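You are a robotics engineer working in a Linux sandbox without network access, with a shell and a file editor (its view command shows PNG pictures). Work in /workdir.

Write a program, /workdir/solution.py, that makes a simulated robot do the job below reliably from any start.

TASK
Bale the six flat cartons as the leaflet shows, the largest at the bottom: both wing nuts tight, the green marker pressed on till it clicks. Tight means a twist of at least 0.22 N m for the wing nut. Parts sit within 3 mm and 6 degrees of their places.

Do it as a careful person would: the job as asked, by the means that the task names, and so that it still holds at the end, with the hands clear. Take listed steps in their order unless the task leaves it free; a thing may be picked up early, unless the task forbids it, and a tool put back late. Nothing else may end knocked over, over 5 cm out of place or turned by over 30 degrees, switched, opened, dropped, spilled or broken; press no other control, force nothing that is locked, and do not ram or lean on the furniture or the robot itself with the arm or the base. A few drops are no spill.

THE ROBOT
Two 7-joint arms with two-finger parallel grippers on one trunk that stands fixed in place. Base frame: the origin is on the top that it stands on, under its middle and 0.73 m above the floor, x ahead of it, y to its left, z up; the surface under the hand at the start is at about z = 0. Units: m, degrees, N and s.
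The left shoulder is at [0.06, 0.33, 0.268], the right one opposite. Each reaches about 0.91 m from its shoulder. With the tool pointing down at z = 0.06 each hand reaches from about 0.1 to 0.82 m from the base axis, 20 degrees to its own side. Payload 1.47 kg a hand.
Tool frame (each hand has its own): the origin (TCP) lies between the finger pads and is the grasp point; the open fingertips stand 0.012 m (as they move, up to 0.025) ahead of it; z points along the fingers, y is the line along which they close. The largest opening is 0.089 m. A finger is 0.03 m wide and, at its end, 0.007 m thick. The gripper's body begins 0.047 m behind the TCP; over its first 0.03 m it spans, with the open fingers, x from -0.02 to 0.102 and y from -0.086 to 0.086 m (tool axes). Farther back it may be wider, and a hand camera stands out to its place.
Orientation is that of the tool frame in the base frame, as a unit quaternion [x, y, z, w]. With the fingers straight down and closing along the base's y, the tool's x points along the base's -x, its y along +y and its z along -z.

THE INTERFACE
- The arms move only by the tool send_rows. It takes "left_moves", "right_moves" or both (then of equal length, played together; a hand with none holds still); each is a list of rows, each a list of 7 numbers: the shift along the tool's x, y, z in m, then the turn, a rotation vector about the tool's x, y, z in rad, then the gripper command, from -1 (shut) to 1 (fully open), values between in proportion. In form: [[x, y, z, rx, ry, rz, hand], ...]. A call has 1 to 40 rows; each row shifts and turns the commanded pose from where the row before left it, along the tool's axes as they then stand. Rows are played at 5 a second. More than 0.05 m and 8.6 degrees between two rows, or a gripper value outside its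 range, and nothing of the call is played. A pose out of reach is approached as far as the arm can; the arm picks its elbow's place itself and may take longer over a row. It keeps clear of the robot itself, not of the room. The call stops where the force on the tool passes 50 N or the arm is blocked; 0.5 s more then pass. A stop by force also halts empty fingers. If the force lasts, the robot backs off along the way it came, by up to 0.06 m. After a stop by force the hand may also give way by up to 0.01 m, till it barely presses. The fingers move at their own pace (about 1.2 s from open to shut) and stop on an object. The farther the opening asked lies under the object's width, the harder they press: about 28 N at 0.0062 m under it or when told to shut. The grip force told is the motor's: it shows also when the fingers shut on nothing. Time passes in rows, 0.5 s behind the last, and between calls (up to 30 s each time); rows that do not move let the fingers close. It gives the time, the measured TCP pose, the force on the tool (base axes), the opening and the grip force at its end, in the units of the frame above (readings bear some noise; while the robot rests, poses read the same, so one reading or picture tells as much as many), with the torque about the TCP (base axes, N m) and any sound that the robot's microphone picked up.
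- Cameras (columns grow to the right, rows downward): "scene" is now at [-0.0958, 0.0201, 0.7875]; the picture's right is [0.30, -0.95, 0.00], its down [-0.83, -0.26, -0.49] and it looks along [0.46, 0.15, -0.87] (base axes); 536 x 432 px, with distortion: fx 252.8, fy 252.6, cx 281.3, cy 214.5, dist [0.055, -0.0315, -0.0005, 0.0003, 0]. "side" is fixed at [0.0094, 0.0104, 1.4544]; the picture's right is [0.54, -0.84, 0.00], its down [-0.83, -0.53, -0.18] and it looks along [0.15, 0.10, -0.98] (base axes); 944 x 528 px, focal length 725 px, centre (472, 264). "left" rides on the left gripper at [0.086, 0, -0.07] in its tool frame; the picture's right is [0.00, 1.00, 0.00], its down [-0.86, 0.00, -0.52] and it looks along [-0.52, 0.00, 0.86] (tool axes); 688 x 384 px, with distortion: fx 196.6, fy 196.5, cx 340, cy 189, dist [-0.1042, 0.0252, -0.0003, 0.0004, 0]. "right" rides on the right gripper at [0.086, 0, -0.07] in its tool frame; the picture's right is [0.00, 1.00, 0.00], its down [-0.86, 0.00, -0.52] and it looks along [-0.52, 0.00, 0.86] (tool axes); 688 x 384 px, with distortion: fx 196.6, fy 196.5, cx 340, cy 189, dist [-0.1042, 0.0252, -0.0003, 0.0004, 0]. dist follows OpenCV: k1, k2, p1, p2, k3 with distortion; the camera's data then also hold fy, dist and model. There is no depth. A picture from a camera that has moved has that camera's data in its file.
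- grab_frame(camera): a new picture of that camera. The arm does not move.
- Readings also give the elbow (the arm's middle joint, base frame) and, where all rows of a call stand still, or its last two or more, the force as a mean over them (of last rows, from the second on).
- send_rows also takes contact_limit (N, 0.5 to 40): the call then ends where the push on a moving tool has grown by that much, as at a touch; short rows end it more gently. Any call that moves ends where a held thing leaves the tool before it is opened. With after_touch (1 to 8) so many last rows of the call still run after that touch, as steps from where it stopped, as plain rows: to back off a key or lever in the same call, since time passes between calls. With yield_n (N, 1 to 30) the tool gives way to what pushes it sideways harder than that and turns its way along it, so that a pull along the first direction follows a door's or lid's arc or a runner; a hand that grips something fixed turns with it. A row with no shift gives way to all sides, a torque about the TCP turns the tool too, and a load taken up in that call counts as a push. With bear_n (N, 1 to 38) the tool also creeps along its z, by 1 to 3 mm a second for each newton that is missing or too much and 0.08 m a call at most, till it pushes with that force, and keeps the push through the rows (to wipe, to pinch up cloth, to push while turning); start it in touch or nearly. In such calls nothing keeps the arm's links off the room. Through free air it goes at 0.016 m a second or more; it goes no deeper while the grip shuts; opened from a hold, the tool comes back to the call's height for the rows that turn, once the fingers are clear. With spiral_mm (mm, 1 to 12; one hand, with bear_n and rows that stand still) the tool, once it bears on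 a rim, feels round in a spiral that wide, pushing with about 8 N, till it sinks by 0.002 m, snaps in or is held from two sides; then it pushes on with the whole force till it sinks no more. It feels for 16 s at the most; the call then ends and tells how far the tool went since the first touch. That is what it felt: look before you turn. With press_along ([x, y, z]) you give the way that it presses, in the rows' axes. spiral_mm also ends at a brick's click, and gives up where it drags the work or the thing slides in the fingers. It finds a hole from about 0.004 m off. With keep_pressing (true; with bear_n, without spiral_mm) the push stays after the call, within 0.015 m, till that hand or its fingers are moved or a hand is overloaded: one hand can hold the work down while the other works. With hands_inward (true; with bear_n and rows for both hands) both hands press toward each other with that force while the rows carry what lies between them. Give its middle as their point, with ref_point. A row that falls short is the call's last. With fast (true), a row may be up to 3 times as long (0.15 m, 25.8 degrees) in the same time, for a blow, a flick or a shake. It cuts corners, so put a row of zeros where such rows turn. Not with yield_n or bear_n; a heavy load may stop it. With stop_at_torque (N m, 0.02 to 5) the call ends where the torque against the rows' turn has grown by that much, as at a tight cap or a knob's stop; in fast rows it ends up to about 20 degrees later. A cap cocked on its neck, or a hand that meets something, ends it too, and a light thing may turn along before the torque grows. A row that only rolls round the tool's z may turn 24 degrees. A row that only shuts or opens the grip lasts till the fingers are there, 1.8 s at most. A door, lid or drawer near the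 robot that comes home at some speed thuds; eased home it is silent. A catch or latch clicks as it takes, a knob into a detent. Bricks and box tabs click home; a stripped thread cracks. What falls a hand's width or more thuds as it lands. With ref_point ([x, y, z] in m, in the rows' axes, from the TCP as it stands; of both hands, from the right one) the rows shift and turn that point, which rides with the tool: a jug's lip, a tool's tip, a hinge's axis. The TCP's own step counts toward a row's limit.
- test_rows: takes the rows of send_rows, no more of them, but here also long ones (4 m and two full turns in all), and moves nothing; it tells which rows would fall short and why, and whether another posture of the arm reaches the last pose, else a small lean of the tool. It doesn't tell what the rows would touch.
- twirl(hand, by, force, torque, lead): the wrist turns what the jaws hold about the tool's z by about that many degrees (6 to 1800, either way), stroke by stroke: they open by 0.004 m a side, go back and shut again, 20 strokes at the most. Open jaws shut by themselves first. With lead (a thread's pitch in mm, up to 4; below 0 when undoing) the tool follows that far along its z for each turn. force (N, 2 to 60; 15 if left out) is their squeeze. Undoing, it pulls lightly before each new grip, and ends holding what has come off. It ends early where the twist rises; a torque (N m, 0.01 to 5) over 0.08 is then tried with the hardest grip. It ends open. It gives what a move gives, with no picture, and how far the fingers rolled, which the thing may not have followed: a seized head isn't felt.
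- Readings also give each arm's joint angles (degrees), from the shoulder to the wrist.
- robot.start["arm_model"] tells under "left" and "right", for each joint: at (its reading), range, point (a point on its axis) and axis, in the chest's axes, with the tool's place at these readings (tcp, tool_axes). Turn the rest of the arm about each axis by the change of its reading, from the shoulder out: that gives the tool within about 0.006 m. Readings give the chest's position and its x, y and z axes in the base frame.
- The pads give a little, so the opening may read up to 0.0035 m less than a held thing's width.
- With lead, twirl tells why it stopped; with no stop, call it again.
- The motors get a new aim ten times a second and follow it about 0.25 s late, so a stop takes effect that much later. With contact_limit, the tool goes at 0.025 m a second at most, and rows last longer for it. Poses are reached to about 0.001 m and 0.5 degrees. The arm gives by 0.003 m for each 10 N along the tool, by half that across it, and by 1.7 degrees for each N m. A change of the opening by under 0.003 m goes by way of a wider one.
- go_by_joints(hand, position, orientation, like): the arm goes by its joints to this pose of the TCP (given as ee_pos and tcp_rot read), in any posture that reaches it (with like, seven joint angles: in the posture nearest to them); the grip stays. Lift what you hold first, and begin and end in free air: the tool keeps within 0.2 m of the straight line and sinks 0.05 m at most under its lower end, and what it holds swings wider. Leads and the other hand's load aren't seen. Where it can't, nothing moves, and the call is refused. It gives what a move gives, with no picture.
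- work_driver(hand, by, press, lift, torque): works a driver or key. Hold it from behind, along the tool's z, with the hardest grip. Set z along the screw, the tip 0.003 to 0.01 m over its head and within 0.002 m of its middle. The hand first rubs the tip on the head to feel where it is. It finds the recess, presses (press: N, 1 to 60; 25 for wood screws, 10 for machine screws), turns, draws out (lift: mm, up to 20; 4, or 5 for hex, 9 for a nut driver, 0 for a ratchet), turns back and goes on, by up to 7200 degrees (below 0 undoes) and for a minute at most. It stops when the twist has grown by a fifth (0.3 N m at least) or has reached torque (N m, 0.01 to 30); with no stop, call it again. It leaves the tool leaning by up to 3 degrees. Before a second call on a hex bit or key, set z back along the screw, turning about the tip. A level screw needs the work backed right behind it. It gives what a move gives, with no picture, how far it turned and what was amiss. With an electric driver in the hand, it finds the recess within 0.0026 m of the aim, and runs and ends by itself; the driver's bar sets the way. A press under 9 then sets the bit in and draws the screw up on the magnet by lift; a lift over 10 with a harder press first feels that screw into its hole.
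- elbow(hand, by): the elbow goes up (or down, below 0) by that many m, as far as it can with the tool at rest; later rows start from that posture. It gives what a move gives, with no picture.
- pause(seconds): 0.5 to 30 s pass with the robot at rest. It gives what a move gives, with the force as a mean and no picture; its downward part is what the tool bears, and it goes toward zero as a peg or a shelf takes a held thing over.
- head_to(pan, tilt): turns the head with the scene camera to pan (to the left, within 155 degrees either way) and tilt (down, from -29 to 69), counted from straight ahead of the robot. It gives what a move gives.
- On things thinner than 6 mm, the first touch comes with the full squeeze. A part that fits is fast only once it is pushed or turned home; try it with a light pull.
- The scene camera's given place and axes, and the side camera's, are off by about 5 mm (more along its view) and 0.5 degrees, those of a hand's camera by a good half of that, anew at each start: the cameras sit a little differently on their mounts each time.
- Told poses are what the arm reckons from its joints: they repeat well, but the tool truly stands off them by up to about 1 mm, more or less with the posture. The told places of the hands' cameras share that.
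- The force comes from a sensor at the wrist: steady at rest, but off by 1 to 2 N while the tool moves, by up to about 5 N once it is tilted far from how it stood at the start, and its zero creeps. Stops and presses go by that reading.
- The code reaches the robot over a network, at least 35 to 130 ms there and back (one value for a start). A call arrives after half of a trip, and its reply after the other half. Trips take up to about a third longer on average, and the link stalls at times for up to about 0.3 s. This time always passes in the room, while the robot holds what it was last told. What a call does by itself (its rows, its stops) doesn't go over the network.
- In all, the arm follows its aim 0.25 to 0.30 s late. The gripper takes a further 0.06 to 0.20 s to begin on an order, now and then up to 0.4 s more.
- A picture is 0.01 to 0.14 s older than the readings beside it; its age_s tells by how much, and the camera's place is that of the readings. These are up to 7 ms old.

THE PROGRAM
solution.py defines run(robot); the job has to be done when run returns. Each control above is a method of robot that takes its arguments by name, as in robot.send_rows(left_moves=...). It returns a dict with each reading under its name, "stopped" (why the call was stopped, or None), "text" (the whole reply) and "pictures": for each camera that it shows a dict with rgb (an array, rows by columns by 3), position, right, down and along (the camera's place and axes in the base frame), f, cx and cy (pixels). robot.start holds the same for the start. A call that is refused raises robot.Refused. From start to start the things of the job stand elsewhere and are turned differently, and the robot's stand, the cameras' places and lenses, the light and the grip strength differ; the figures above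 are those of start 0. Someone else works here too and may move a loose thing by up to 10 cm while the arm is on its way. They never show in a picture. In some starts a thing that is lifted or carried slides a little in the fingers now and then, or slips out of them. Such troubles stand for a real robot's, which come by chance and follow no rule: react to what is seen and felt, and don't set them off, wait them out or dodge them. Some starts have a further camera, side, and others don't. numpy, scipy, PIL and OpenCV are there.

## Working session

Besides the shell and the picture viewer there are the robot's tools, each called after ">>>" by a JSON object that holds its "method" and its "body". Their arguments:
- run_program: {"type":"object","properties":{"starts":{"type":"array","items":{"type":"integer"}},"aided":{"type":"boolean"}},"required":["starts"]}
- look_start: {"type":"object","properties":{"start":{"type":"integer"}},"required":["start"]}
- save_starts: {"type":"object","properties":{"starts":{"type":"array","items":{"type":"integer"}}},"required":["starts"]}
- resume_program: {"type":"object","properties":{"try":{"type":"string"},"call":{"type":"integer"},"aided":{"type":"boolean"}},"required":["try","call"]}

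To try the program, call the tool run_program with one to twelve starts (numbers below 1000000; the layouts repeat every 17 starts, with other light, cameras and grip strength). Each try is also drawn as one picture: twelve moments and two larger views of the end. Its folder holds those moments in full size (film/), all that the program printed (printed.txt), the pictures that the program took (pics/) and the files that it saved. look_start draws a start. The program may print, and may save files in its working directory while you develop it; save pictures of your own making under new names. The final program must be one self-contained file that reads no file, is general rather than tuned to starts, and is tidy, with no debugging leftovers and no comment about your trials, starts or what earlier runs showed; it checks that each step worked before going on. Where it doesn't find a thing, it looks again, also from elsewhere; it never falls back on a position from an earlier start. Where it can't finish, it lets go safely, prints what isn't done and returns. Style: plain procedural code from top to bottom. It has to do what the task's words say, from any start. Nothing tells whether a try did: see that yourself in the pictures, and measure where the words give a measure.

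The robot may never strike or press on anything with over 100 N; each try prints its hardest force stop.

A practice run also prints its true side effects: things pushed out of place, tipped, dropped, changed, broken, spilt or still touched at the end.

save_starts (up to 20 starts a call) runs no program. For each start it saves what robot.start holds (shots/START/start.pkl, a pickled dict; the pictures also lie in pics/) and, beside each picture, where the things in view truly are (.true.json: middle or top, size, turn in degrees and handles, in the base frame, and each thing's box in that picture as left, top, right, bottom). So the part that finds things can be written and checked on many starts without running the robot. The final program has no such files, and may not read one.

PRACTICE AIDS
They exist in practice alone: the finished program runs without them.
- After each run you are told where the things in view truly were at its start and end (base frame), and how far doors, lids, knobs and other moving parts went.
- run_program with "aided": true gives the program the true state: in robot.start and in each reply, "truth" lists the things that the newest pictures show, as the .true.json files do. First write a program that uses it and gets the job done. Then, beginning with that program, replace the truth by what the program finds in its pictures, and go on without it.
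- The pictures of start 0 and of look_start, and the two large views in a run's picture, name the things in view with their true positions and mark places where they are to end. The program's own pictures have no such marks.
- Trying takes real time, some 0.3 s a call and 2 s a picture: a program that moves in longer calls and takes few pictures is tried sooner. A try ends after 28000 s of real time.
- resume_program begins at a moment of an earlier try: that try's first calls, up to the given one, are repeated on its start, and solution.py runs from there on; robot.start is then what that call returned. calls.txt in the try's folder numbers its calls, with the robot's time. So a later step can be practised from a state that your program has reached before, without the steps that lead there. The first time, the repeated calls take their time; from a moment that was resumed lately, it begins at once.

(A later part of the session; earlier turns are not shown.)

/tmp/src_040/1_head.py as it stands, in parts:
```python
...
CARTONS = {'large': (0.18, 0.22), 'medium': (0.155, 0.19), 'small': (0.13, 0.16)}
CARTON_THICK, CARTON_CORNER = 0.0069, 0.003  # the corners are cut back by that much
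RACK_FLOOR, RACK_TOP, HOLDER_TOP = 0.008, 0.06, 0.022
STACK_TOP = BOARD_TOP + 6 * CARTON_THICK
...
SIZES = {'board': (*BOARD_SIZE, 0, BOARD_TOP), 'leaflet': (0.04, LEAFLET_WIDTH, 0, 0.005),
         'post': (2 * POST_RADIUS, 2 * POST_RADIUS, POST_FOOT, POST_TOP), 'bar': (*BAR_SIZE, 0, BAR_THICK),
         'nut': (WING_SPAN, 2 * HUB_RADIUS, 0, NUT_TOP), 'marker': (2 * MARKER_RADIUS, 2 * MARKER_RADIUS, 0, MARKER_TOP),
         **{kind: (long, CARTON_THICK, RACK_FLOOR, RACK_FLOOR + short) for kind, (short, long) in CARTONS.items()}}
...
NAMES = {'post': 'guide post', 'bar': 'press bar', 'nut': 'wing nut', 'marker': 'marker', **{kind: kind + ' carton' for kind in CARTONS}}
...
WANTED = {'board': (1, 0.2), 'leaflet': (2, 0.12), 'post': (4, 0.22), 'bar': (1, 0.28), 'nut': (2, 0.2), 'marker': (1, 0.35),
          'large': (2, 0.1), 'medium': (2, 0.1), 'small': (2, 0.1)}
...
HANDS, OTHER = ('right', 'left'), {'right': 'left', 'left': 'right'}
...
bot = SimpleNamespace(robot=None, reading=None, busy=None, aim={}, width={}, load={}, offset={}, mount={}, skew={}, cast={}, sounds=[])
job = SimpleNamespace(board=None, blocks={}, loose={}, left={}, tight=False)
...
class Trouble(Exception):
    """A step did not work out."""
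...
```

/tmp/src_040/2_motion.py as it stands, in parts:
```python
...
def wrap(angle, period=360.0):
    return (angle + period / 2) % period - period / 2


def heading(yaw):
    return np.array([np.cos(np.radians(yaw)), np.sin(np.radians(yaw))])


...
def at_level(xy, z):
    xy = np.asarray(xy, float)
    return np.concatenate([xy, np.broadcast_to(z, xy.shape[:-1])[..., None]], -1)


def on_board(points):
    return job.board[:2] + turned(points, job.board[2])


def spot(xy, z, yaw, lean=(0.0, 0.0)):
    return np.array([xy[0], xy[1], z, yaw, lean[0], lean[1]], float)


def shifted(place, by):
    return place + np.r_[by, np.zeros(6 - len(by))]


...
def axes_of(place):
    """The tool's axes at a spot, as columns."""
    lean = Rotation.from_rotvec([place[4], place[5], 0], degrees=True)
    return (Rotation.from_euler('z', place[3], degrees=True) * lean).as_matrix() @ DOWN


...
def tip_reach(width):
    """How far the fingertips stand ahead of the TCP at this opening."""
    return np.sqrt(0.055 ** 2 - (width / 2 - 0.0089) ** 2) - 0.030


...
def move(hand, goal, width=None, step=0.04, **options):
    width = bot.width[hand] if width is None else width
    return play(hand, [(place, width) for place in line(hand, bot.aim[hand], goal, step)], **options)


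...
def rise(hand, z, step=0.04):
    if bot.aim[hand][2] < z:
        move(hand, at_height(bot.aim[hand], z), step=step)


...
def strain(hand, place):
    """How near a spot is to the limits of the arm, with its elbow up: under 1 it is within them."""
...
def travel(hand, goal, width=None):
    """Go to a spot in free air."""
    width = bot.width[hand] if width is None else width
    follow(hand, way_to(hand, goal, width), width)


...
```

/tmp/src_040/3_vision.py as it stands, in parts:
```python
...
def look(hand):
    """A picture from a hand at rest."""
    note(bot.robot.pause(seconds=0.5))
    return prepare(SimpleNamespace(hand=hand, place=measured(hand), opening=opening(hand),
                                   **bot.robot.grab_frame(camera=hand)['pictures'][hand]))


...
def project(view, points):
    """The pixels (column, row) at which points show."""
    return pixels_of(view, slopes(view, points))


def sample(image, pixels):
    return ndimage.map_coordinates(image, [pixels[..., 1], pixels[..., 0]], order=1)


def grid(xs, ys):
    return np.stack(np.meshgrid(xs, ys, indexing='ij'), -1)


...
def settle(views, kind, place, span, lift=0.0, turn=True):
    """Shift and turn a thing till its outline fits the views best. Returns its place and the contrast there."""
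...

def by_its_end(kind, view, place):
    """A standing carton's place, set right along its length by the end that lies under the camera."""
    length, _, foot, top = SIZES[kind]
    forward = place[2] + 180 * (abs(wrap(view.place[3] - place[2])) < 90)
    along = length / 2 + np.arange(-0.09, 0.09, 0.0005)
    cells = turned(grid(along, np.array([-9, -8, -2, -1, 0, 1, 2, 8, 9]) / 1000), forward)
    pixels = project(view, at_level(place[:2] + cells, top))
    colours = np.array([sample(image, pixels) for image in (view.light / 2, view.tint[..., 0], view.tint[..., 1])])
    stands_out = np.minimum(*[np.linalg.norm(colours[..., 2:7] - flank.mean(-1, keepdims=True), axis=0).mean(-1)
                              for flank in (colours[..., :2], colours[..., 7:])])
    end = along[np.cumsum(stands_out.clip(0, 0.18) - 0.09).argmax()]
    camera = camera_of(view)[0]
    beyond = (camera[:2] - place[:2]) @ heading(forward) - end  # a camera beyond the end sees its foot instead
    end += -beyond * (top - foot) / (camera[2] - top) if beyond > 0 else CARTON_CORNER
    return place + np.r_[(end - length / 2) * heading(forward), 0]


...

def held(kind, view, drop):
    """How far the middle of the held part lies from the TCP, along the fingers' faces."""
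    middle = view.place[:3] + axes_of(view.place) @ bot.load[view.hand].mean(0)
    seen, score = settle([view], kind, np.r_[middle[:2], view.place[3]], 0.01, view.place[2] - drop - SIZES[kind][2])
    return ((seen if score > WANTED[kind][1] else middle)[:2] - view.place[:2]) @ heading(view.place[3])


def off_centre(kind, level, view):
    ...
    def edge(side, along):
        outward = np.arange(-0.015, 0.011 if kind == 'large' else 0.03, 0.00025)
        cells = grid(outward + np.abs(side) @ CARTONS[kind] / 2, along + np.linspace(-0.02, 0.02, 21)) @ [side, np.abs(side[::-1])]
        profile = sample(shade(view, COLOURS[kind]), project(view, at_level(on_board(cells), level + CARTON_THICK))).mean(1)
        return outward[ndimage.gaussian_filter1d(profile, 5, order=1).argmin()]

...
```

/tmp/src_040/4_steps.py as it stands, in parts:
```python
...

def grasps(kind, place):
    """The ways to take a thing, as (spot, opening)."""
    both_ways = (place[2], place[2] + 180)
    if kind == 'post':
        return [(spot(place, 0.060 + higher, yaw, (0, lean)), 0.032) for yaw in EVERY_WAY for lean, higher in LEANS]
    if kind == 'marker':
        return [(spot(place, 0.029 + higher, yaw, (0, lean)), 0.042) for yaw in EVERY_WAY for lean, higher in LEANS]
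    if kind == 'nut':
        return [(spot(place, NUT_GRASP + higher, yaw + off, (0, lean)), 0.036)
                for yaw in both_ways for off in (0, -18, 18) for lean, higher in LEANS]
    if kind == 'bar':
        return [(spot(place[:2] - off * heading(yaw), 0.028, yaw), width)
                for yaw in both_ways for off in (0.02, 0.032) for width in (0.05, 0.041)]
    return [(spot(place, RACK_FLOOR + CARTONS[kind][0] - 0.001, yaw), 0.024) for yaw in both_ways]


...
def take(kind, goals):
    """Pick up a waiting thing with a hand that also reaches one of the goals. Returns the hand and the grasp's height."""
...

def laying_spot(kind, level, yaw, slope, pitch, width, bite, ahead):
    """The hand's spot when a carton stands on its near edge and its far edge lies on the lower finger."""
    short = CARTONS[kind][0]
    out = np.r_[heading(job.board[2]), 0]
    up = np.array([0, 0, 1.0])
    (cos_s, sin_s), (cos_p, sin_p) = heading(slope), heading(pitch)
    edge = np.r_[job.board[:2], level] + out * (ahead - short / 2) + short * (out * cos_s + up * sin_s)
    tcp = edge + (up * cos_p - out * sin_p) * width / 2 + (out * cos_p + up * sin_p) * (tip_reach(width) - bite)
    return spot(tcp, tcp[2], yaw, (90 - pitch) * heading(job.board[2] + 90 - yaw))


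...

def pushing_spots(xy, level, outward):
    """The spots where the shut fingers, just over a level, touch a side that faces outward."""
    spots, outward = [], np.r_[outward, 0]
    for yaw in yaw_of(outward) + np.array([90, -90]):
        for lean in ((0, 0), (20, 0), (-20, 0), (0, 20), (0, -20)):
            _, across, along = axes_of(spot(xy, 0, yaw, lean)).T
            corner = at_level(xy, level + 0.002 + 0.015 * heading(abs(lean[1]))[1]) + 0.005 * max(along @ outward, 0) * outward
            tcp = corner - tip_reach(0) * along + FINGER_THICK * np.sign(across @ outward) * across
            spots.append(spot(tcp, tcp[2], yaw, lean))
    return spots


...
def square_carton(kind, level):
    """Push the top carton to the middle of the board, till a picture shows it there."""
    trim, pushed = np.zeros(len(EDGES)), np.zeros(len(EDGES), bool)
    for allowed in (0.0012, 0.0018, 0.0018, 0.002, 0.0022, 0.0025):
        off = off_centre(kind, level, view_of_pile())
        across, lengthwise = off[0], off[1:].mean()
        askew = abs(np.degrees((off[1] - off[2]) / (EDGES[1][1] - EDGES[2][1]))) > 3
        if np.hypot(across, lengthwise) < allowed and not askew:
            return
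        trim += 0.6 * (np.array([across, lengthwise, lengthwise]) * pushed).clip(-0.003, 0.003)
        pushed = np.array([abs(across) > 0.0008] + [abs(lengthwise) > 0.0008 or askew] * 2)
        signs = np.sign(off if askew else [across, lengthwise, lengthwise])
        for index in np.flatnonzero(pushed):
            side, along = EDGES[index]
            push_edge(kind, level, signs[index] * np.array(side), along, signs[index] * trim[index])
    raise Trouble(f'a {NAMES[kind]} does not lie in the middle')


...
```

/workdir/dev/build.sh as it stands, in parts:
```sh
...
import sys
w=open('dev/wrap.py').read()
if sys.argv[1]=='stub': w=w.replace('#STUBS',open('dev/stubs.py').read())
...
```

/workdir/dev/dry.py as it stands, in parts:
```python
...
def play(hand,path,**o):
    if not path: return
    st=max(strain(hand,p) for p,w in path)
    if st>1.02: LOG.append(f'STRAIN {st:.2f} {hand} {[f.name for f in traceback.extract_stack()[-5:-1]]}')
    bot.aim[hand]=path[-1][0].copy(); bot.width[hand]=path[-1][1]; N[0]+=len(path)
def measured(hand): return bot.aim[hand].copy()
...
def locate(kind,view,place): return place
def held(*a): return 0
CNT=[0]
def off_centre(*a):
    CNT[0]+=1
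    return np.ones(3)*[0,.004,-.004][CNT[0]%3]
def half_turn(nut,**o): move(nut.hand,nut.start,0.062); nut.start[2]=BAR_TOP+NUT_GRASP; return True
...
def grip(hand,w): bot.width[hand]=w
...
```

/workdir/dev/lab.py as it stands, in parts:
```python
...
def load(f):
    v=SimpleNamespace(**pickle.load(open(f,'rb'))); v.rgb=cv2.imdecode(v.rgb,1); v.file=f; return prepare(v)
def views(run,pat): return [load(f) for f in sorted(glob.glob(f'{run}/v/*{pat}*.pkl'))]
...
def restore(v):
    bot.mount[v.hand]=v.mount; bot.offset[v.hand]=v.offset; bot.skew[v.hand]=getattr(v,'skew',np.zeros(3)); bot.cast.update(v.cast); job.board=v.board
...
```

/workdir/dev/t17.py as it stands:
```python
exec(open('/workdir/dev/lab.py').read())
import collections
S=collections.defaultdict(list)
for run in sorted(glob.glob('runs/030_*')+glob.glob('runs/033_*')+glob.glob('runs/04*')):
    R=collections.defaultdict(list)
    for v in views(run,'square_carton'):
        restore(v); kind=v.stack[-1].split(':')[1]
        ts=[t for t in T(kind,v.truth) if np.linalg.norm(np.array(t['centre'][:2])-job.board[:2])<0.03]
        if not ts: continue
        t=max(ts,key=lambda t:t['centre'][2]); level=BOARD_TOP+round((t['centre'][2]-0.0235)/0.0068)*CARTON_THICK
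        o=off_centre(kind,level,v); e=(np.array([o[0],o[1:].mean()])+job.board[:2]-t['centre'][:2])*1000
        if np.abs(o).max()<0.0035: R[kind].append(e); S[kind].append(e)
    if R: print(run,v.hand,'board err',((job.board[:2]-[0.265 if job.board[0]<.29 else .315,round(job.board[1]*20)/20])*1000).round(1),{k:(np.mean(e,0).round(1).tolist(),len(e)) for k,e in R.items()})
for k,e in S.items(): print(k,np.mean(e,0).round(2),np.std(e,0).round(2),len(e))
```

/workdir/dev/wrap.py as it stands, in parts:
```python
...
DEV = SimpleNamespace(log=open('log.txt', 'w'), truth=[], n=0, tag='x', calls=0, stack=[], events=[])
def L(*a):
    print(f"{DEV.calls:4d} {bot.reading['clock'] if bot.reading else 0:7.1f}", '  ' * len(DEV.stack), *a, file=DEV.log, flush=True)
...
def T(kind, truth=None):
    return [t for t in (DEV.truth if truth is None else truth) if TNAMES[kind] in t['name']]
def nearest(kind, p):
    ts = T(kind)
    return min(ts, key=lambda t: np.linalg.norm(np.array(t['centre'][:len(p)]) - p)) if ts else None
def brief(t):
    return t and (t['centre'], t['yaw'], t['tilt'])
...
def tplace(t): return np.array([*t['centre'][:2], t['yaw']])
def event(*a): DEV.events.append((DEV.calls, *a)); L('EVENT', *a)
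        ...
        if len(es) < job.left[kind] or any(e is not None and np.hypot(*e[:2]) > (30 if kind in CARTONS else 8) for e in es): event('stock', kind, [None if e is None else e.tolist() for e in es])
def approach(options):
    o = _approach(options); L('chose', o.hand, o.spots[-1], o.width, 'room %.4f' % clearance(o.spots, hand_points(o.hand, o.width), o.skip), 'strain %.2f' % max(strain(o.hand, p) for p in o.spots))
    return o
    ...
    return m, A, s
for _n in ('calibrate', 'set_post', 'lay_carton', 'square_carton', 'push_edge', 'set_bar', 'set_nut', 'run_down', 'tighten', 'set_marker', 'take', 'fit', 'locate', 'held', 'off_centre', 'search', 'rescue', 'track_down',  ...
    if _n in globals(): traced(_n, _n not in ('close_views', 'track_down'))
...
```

```bash
cd /workdir && python - <<'EOF'
import re
def sub(path, old, new, count=1):
    s=open(path).read(); assert old in s, old[:60]; open(path,'w').write(s.replace(old,new,count))
def between(path, a, b, new):
    s=open(path).read(); i=s.index(a); j=s.index(b,i); open(path,'w').write(s[:i]+new+s[j:])
sub('src/1_head.py', "RACK_FLOOR, RACK_TOP,", "CARTON_END = 0.094  # from the TCP to the end of a held carton, which puts that end in the camera's view\nRACK_FLOOR, RACK_TOP,")
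between('src/3_vision.py','def by_its_end','def held', '''def carton_end(view, corner, outward, across):
    """How far the end of a carton's upper edge lies beyond a point. The edge shows as a strip with dark flutes."""
    along = np.arange(-0.06, 0.06, 0.0005)
    pixels = project(view, corner + grid(along, np.array([-9, -8, -2, -1, 0, 1, 2, 8, 9]) / 1000) @ [outward, across])
    colours = np.array([sample(image, pixels) for image in (view.light / 2, view.tint[..., 0], view.tint[..., 1])])
    colours *= sample(view.free, pixels).min(1, keepdims=True) > 0.99
    strip, flanks = colours[..., 2:7], [side.mean(-1, keepdims=True) for side in (colours[..., :2], colours[..., 7:])]
    stands_out = np.min([np.linalg.norm(strip - flank, axis=0).mean(-1) for flank in flanks], 0)
    darker = (np.minimum(*flanks) - strip)[0].max(-1).clip(0)
    stops = -ndimage.gaussian_filter1d(10 * darker + stands_out, 2, order=1)
    goes_on = np.cumsum((stands_out - 0.1).clip(0)[::-1])[::-1] / 20
    return along[np.argmax(stops - goes_on - 4 * np.abs(along))] + CARTON_CORNER


def locate(kind, view, place):
    """Where a thing that was last seen at a place is now, by a close view; None if it is not there."""
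    seen, score = settle([view], kind, place, 0.012)
    if score < 1.2 * WANTED[kind][1]:
        return None
    if kind in CARTONS:
        length, _, _, top = SIZES[kind]
        _, across, _ = axes = axes_of(spot(seen, 0, view.place[3] + wrap(seen[2] - view.place[3], 180))).T
        outward = axes[0]
        seen = seen + outward * carton_end(view, at_level(seen[:2], top) + outward * length / 2, outward, across)
    return seen


def slid_aside(hand):
    """How far the held carton has slid along its length, toward the camera."""
    view = look(hand)
    outward, across, along = axes_of(view.place).T
    return carton_end(view, view.place[:3] + CARTON_END * outward - 0.001 * along, outward, across)


''')
sub('src/3_vision.py', """        _, across, _ = axes = axes_of(spot(seen, 0, view.place[3] + wrap(seen[2] - view.place[3], 180))).T
        outward = axes[0]
""", """        outward, across, _ = axes_of(spot(seen, 0, view.place[3] + wrap(seen[2] - view.place[3], 180))).T
""")
sub('src/3_vision.py', "at_level(on_board(cells), level + CARTON_THICK))).mean(1)", "at_level(on_board(cells), level + FLAP_TOP))).mean(1)")
sub('src/1_head.py', "CARTON_THICK, CARTON_CORNER = 0.0069, 0.003  # the corners are cut back by that much", "CARTON_THICK, FLAP_TOP, CARTON_CORNER = 0.0069, 0.0045, 0.003  # the corners are cut back by that much")
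sub('src/4_steps.py', """    return [(spot(place, RACK_FLOOR + CARTONS[kind][0] - 0.001, yaw), 0.024) for yaw in both_ways]
""", """    return [(upright_spot(kind, place, RACK_FLOOR, yaw), 0.024) for yaw in both_ways]
""")
sub('src/4_steps.py', "def grasps(kind, place):", '''def upright_spot(kind, xy, level, yaw):
    """The spot from which the hand holds a carton that stands upright on a level."""
    short, long = CARTONS[kind]
    return spot(xy[:2] + (CARTON_END - long / 2) * heading(yaw), level + short - 0.001, yaw)


def grasps(kind, place):''')
between('src/4_steps.py','def laying_spot','def pushing_spots','''def laying(kind, level, yaw, share):
    """The hand's spot and opening while a carton's far edge sinks on the lower finger, from share 0 to share 1."""
    short, long = CARTONS[kind]
    slope, pitch = 50 + (np.degrees(np.arcsin(0.023 / short)) - 50) * share, 50 + 13 * share ** 1.5
    width, bite = CARTON_THICK + (0.085 - CARTON_THICK) * min(1, 1.15 * share), 0.026 - 0.006 * share
    ahead = (0.005 if kind == 'large' else 0.015) - 0.005 * share  # its near edge slips back by about that much
    out, up = (short * heading(slope) + width / 2 * heading(pitch + 90) + (tip_reach(width) - bite) * heading(pitch))
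    xy = on_board([ahead - short / 2 + out, 0]) + (CARTON_END - long / 2) * heading(yaw)
    return spot(xy, level + up, yaw, (90 - pitch) * heading(job.board[2] + 90 - yaw)), width


def land(hand, place):
    """Set the held carton on its edge so gently that the pile stays put. Returns by how much it touched early."""
    backward = -axes_of(place)[:, 2]
    travel(hand, shifted(place, 0.035 * backward + [0, 0, 0.08]))
    move(hand, shifted(place, 0.035 * backward))
    move(hand, shifted(place, 0.0007 * backward), step=0.001, contact_limit=1.2)
    return (measured(hand) - place)[:3] @ backward


def take_anew(hand, kind, level, yaw):
    """Let a carton that has slid in the fingers settle upright on the pile, and grip it in the right place."""
    place = upright_spot(kind, on_board([0.045, 0]), level, yaw)
    land(hand, place)
    for _ in range(5):
        grip(hand, CARTON_THICK + 0.005)
        move(hand, place, step=0.004)
        grip(hand, 0)
        aside = slid_aside(hand)
        if abs(aside) < 0.002:
            return
        place = shifted(place, np.clip(aside, -0.012, 0.012) * axes_of(place)[:, 0])


def lay_carton(kind, level):
    """Stand a carton on the pile by its near edge and lower its far edge on the opening fingers."""
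    stands = [laying(kind, level, job.board[2] + side, 0)[0] for side in (90, -90)]
    hand, height = take(kind, stands)
    stand = min(stands, key=lambda place: strain(hand, place))
    rise(hand, height + 0.06, step=0.02)
    for attempt in range(4):
        if land(hand, stand) < 0.003 + 0.002 * attempt and (attempt > 1 or abs(slid_aside(hand)) < 0.004):
            break
        take_anew(hand, kind, level, stand[3])
    else:
        raise Trouble(f'a {NAMES[kind]} keeps sliding in the fingers')
    bot.load.clear()
    grip(hand, CARTON_THICK + 0.005)
    play(hand, [laying(kind, level, stand[3], share) for share in np.arange(1, 17) / 16], contact_limit=8)
    move(hand, shifted(bot.aim[hand], -0.035 * axes_of(bot.aim[hand])[:, 2]), step=0.005)
    rise(hand, 0.15)


''')
sub('src/4_steps.py', "for allowed in (0.0012, 0.0018, 0.0018, 0.002, 0.0022, 0.0025):", "for allowed in np.array([12, 13, 15, 17, 20, 22, 25]) / 10000:")
sub('src/4_steps.py', """        trim += 0.6 * (np.array([across, lengthwise, lengthwise]) * pushed).clip(-0.003, 0.003)
""", """        left_over = np.array([across, lengthwise, lengthwise])
        trim += 0.6 * left_over * pushed * (np.abs(left_over) < 0.003)
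""")
sub('src/4_steps.py', "signs = np.sign(off if askew else [across, lengthwise, lengthwise])", "signs = np.sign(off if askew else left_over)")
s=open('dev/wrap.py').read().replace("'lay_carton', 'square_carton'","'lay_carton', 'land', 'take_anew', 'slid_aside', 'square_carton'")
s=s.replace("def approach(options):","""_slid = slid_aside
def slid_aside(hand):
    r = _slid(hand); p = measured(hand); k = [s.split(':')[1] for s in DEV.stack if s.startswith('lay_carton')][0]; t = nearest(k, p[:3])
    if t:
        true = (t['centre'] - p[:3]) @ axes_of(p)[:, 0] + CARTONS[k][1] / 2 - CARTON_END; L('truth', brief(t), 'aside %.4f' % true)
        if abs(true - r) > 0.003: event('slid_aside err', k, round(true, 4), round(r, 4))
    return r
def approach(options):""",1)
open('dev/wrap.py','w').write(s)
s=open('dev/dry.py').read().replace("def held(*a): return 0","""def held(*a): return 0
SL=[0]
def slid_aside(h):
    SL[0]+=1
    return 0.01*(SL[0]%3==1)""")
open('dev/dry.py','w').write(s)
EOF
python - <<'EOF'
exec(open('/workdir/dev/lab.py').read())
job.board=np.array([0.3143,0.3002,-0.0567])
for k,l in (('large',0.02),('small',0.0476)):
    for yaw in (90,-90): print(laying(k,l,job.board[2]+yaw,0),laying(k,l,job.board[2]+yaw,1))
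import glob
E=[]
for run in sorted(glob.glob('/workdir/runs/030_*')+glob.glob('/workdir/runs/033_*')+glob.glob('/workdir/runs/04*')):
  for kind in CARTONS:
    for v in views(run,'take_'+kind):
        restore(v); t=min(T(kind,v.truth),key=lambda t:np.linalg.norm(np.array(t['centre'][:2])-v.place[:2])); p=tplace(t,kind)
        r=locate(kind,v,p+[np.random.uniform(-.01,.01),0,0]); E.append((kind[0],round((v.place[0]-p[0])*1000),None if r is None else round((r[0]-p[0])*1000,1)))
print(E)
EOF
python dev/t17.py | tail -3; python dev/dry.py 1 3 15 | grep -v push_edge
```

```text
(array([ 0.342,  0.284,  0.159, 89.943, 40.   ,  0.   ]), 0.0069) (array([ 0.362,  0.284,  0.057, 89.943, 27.   ,  0.   ]), 0.085)
(array([  0.342,   0.316,   0.159, -90.057, -40.   ,   0.   ]), 0.0069) (array([  0.362,   0.316,   0.057, -90.057, -27.   ,   0.   ]), 0.085)
(array([ 0.344,  0.314,  0.148, 89.943, 40.   ,  0.   ]), 0.0069) (array([ 0.346,  0.314,  0.084, 89.943, 27.   ,  0.   ]), 0.085)
(array([  0.344,   0.286,   0.148, -90.057, -40.   ,   0.   ]), 0.0069) (array([  0.346,   0.286,   0.084, -90.057, -27.   ,   0.   ]), 0.085)
[('l', -1, np.float64(1.1)), ('l', 6, np.float64(0.6)), ('m', 0, np.float64(0.9)), ('m', 1, np.float64(0.6)), ('s', 1, np.float64(3.6)), ('s', -1, np.float64(3.1)), ('l', -2, np.float64(-0.7)), ('l', -2, np.float64(-0.5)), ('m', -3, np.float64(-0.9)), ('m', -13, np.float64(-0.6)), ('m', -1, np.float64(-0.5)), ('m', 0, np.float64(-0.4)), ('s', -1, np.float64(2.1)), ('s', -1, np.float64(2.0)), ('l', -1, np.float64(0.3)), ('l', 0, np.float64(0.5)), ('l', 6, np.float64(0.8)), ('m', 0, np.float64(0.8)), ('m', 0, np.float64(2.0)), ('s', 1, np.float64(5.5)), ('s', 0, np.float64(5.7)), ('l', -2, np.float64(-0.2)), ('l', 0, np.float64(-0.1)), ('m', -1, np.float64(0.0)),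 ('m', 7, np.float64(-0.1)), ('m', 46, np.float64(20.3)), ('l', -2, np.float64(-0.5)), ('l', -2, np.float64(-0.5)), ('m', -3, np.float64(-0.5)), ('m', 24, np.float64(4.1)), ('m', -16, np.float64(-0.6)), ('m', -1, np.float64(-0.2)), ('m', -1, np.float64(0.0)), ('s', -1, np.float64(2.7)), ('s', -2, np.float64(2.3)), ('s', 13, np.float64(8.6)), ('s', -2, np.float64(1.7)), ('l', 0, np.float64(1.1)), ('l', 1, np.float64(0.5)), ('m', 1, np.float64(1.1)), ('m', 37, np.float64(18.2)), ('m', -7, np.float64(0.7)), ('m', 0, np.float64(1.2)), ('s', 1, np.float64(5.6)), ('s', -2, np.float64(4.6)), ('l', 15, np.float64(-0.2)), ('l', 2, np.float64(-0.6)), ('m', -3, np.float64(-0.5)), ('m', 28, np.float64(9.0)), ('m', -5, np.float64(-0.3)), ('m', 26, np.float64(2.9)), ('m', -15, np.float64(-0.7)), ('m', 0, np.float64(-0.5)), ('m', -1, np.float64(0.3)), ('s', -15, np.float64(-0.3)), ('s', -22, np.float64(-1.0))]
large [ 0.32 -0.14] [1.62 1.74] 22
medium [-0.39 -0.05] [0.63 0.62] 17
small [ 0.42 -0.05] [0.65 0.6 ] 14
The bale is done.
1 ok [3424]
     set_nut/take left [ 0.296 -0.263  0.028 95.     0.     0.   ] room 0.0038 strain 0.73
     set_nut/take left [ 0.209 -0.278  0.031 50.     0.    20.   ] room 0.0031 strain 0.92
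     set_nut/fit left [  0.315   0.22    0.156 236.666   0.     20.   ] room 0.0134 strain 0.71
Trying again: no hand can get there.
3 ValueError('None[]')['bale', 'with_part', 'free_hands'] [2695]
     set_post/take right [  0.219  -0.111   0.063 225.      0.    -20.   ] room 0.0065 strain 0.55
     set_post/fit right [  0.163   0.21    0.105 135.      0.    -20.   ] room 0.0130 strain 0.90
The bale is done.
15 ok [3332]
     set_post/take right [  0.269   0.039   0.063 225.      0.    -20.   ] room 0.0065 strain 0.51
     set_post/fit right [  0.213   0.36    0.105 150.      0.    -20.   ] room 0.0130 strain 0.95
     set_post/take right [  0.269  -0.009   0.063 180.      0.    -20.   ] room 0.0128 strain 0.45
     set_post/fit right [  0.213   0.24    0.105 120.      0.    -20.   ] room 0.0130 strain 0.84
     set_bar/take left [  0.329   0.096   0.028 174.      0.      0.   ] room 0.0042 strain 0.77
     set_nut/take left [ 0.337 -0.036  0.028 84.     0.     0.   ] room 0.0038 strain 0.65
     set_nut/take left [ 0.482  0.063  0.028 73.     0.     0.   ] room 0.0030 strain 0.60
```

```bash
cd /workdir && python dev/t17.py | head -8; python - <<'EOF'
import sys; sys.argv=['x']
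__name__='m'
exec(open('/workdir/dev/dry.py').read())
for B in ([.265,.15],[.315,.05],[.315,.1],[.315,.15],[.315,.2],[.315,.3]):
    for kind,ys in dict(small=(.206,.274),medium=(.24,.342),large=(.304,.372)).items():
        for y in ys:
            p=np.array([B[0],B[1]+y,0])
            r={(h,yaw):round(max(strain(h,shifted(upright_spot(kind,p,RACK_FLOOR,yaw),[0,0,dz])) for dz in (0,.07)),2) for h in HANDS for yaw in (0,180)}
            if min(r.values())>0.85: print(B,kind,y,r)
    job.board=np.r_[B,0]
    print(B,[[round(strain(h,shifted(upright_spot(k,on_board([0.045,0]),0.05,yaw),[0,0,dz])),2) for dz in (0,.115)] for k in ('large','small') for h,yaw in (('left',90),('right',-90))])
EOF
```

```text
runs/030_start1 right board err [ 0.1 -0.8] {'large': ([-0.1, -1.7], 3), 'medium': ([-0.4, -0.8], 2), 'small': ([0.1, -0.9], 2)}
runs/030_start4 right board err [-0.5 -0.1] {'large': ([-0.4, -0.4], 4), 'medium': ([-0.9, -0.5], 2), 'small': ([0.3, -0.5], 2)}
runs/033_start29 right board err [0.4 0.1] {'large': ([0.7, 0.1], 4), 'medium': ([0.2, -0.4], 4), 'small': ([1.3, -0.3], 3)}
runs/033_start37 left board err [-0.4  0. ] {'large': ([-0.2, -0.7], 3), 'medium': ([-0.9, -0.9], 1)}
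runs/040_start49 left board err [-0.7  0.2] {'large': ([-0.6, -0.5], 2), 'medium': ([-1.2, 0.4], 4), 'small': ([-0.2, 0.5], 3)}
runs/040_start54 left board err [0.2 0.5] {'large': ([0.5, 0.1], 4), 'medium': ([0.2, 0.7], 4), 'small': ([0.8, 0.5], 3)}
runs/041_start49 left board err [-0.7  0.2] {'large': ([3.1, 3.2], 2), 'small': ([-0.8, 0.1], 1)}
large [ 0.32 -0.14] [1.62 1.74] 22
[0.265, 0.15] small 0.206 {('right', 0): np.float64(1.1), ('right', 180): np.float64(1.07), ('left', 0): np.float64(1.04), ('left', 180): np.float64(1.01)}
[0.265, 0.15] small 0.274 {('right', 0): np.float64(1.35), ('right', 180): np.float64(1.32), ('left', 0): np.float64(0.94), ('left', 180): np.float64(0.92)}
[0.265, 0.15] medium 0.24 {('right', 0): np.float64(1.24), ('right', 180): np.float64(1.24), ('left', 0): np.float64(0.99), ('left', 180): np.float64(0.91)}
[0.265, 0.15] [[np.float64(0.61), np.float64(0.61)], [np.float64(0.6), np.float64(0.73)], [np.float64(0.65), np.float64(0.65)], [np.float64(0.57), np.float64(0.57)]]
[0.315, 0.05] [[np.float64(0.46), np.float64(0.46)], [np.float64(0.45), np.float64(0.54)], [np.float64(0.49), np.float64(0.49)], [np.float64(0.43), np.float64(0.43)]]
[0.315, 0.1] [[np.float64(0.5), np.float64(0.5)], [np.float64(0.49), np.float64(0.67)], [np.float64(0.53), np.float64(0.53)], [np.float64(0.47), np.float64(0.48)]]
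[0.315, 0.15] [[np.float64(0.54), np.float64(0.54)], [np.float64(0.6), np.float64(0.81)], [np.float64(0.57), np.float64(0.57)], [np.float64(0.5), np.float64(0.62)]]
[0.315, 0.2] [[np.float64(0.58), np.float64(0.58)], [np.float64(0.76), np.float64(0.96)], [np.float64(0.61), np.float64(0.61)], [np.float64(0.6), np.float64(0.77)]]
[0.315, 0.3] [[np.float64(0.64), np.float64(0.64)], [np.float64(1.1), np.float64(1.27)], [np.float64(0.65), np.float64(0.65)], [np.float64(0.94), np.float64(1.09)]]
```

```bash
cd /workdir && wc -l src/*.py && ls dev runs | head -120
```

```text
   88 src/1_head.py
  350 src/2_motion.py
  402 src/3_vision.py
  424 src/4_steps.py
  260 src/5_rescue.py
 1524 total
dev:
a1.py
a2.py
a3.py
a4.py
build.sh
cal0.npy
cover.py
dry.py
e1.py
e10.py
e11.py
e12.py
e13.py
e14.py
e15.py
e16.py
e17.py
e18.py
e2.py
e3.py
e4.py
e5.py
e6.py
e7.py
e8.py
e9.py
geo.py
inject.py
k2.py
k3.py
kin.py
lab.py
lg.sh
lib0.py
lib1.py
mk.sh
mont.py
quick.py
rs.sh
sight.pkl
stray.py
stubs.py
summ.py
t1.py
t10.py
t11.py
t12.py
t13.py
t14.py
t15.py
t16.py
t17.py
t18.py
t2.py
t3.py
t4.py
t5.py
t6.py
t7.py
t8.py
t9.py
v1.py
v10.py
v11.py
v2.py
v3.py
v4.py
v5.py
v6.py
v7.py
v8.py
v9.py
wrap.py
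x1.py
x2.py
x3.py
x4.py
x5.py
x6.py
x7.py
x8.py
x9.py

runs:
002_start0
003_start0
004_start0
005_start0
006_start0
007_start0
008_start0
009_start0
010_start0
011_start0
012_start0
013_start0
014_start0
015_start0
016_start0
017_start0
018_start0
019_start0
020_start0
021_start0
022_start1
023_start1
024_start1
025_start11
025_start2
025_start6
026_start17
026_start18
026_start19
026_start20
026_start21
026_start22
026_start23
026_start24
026_start25
```

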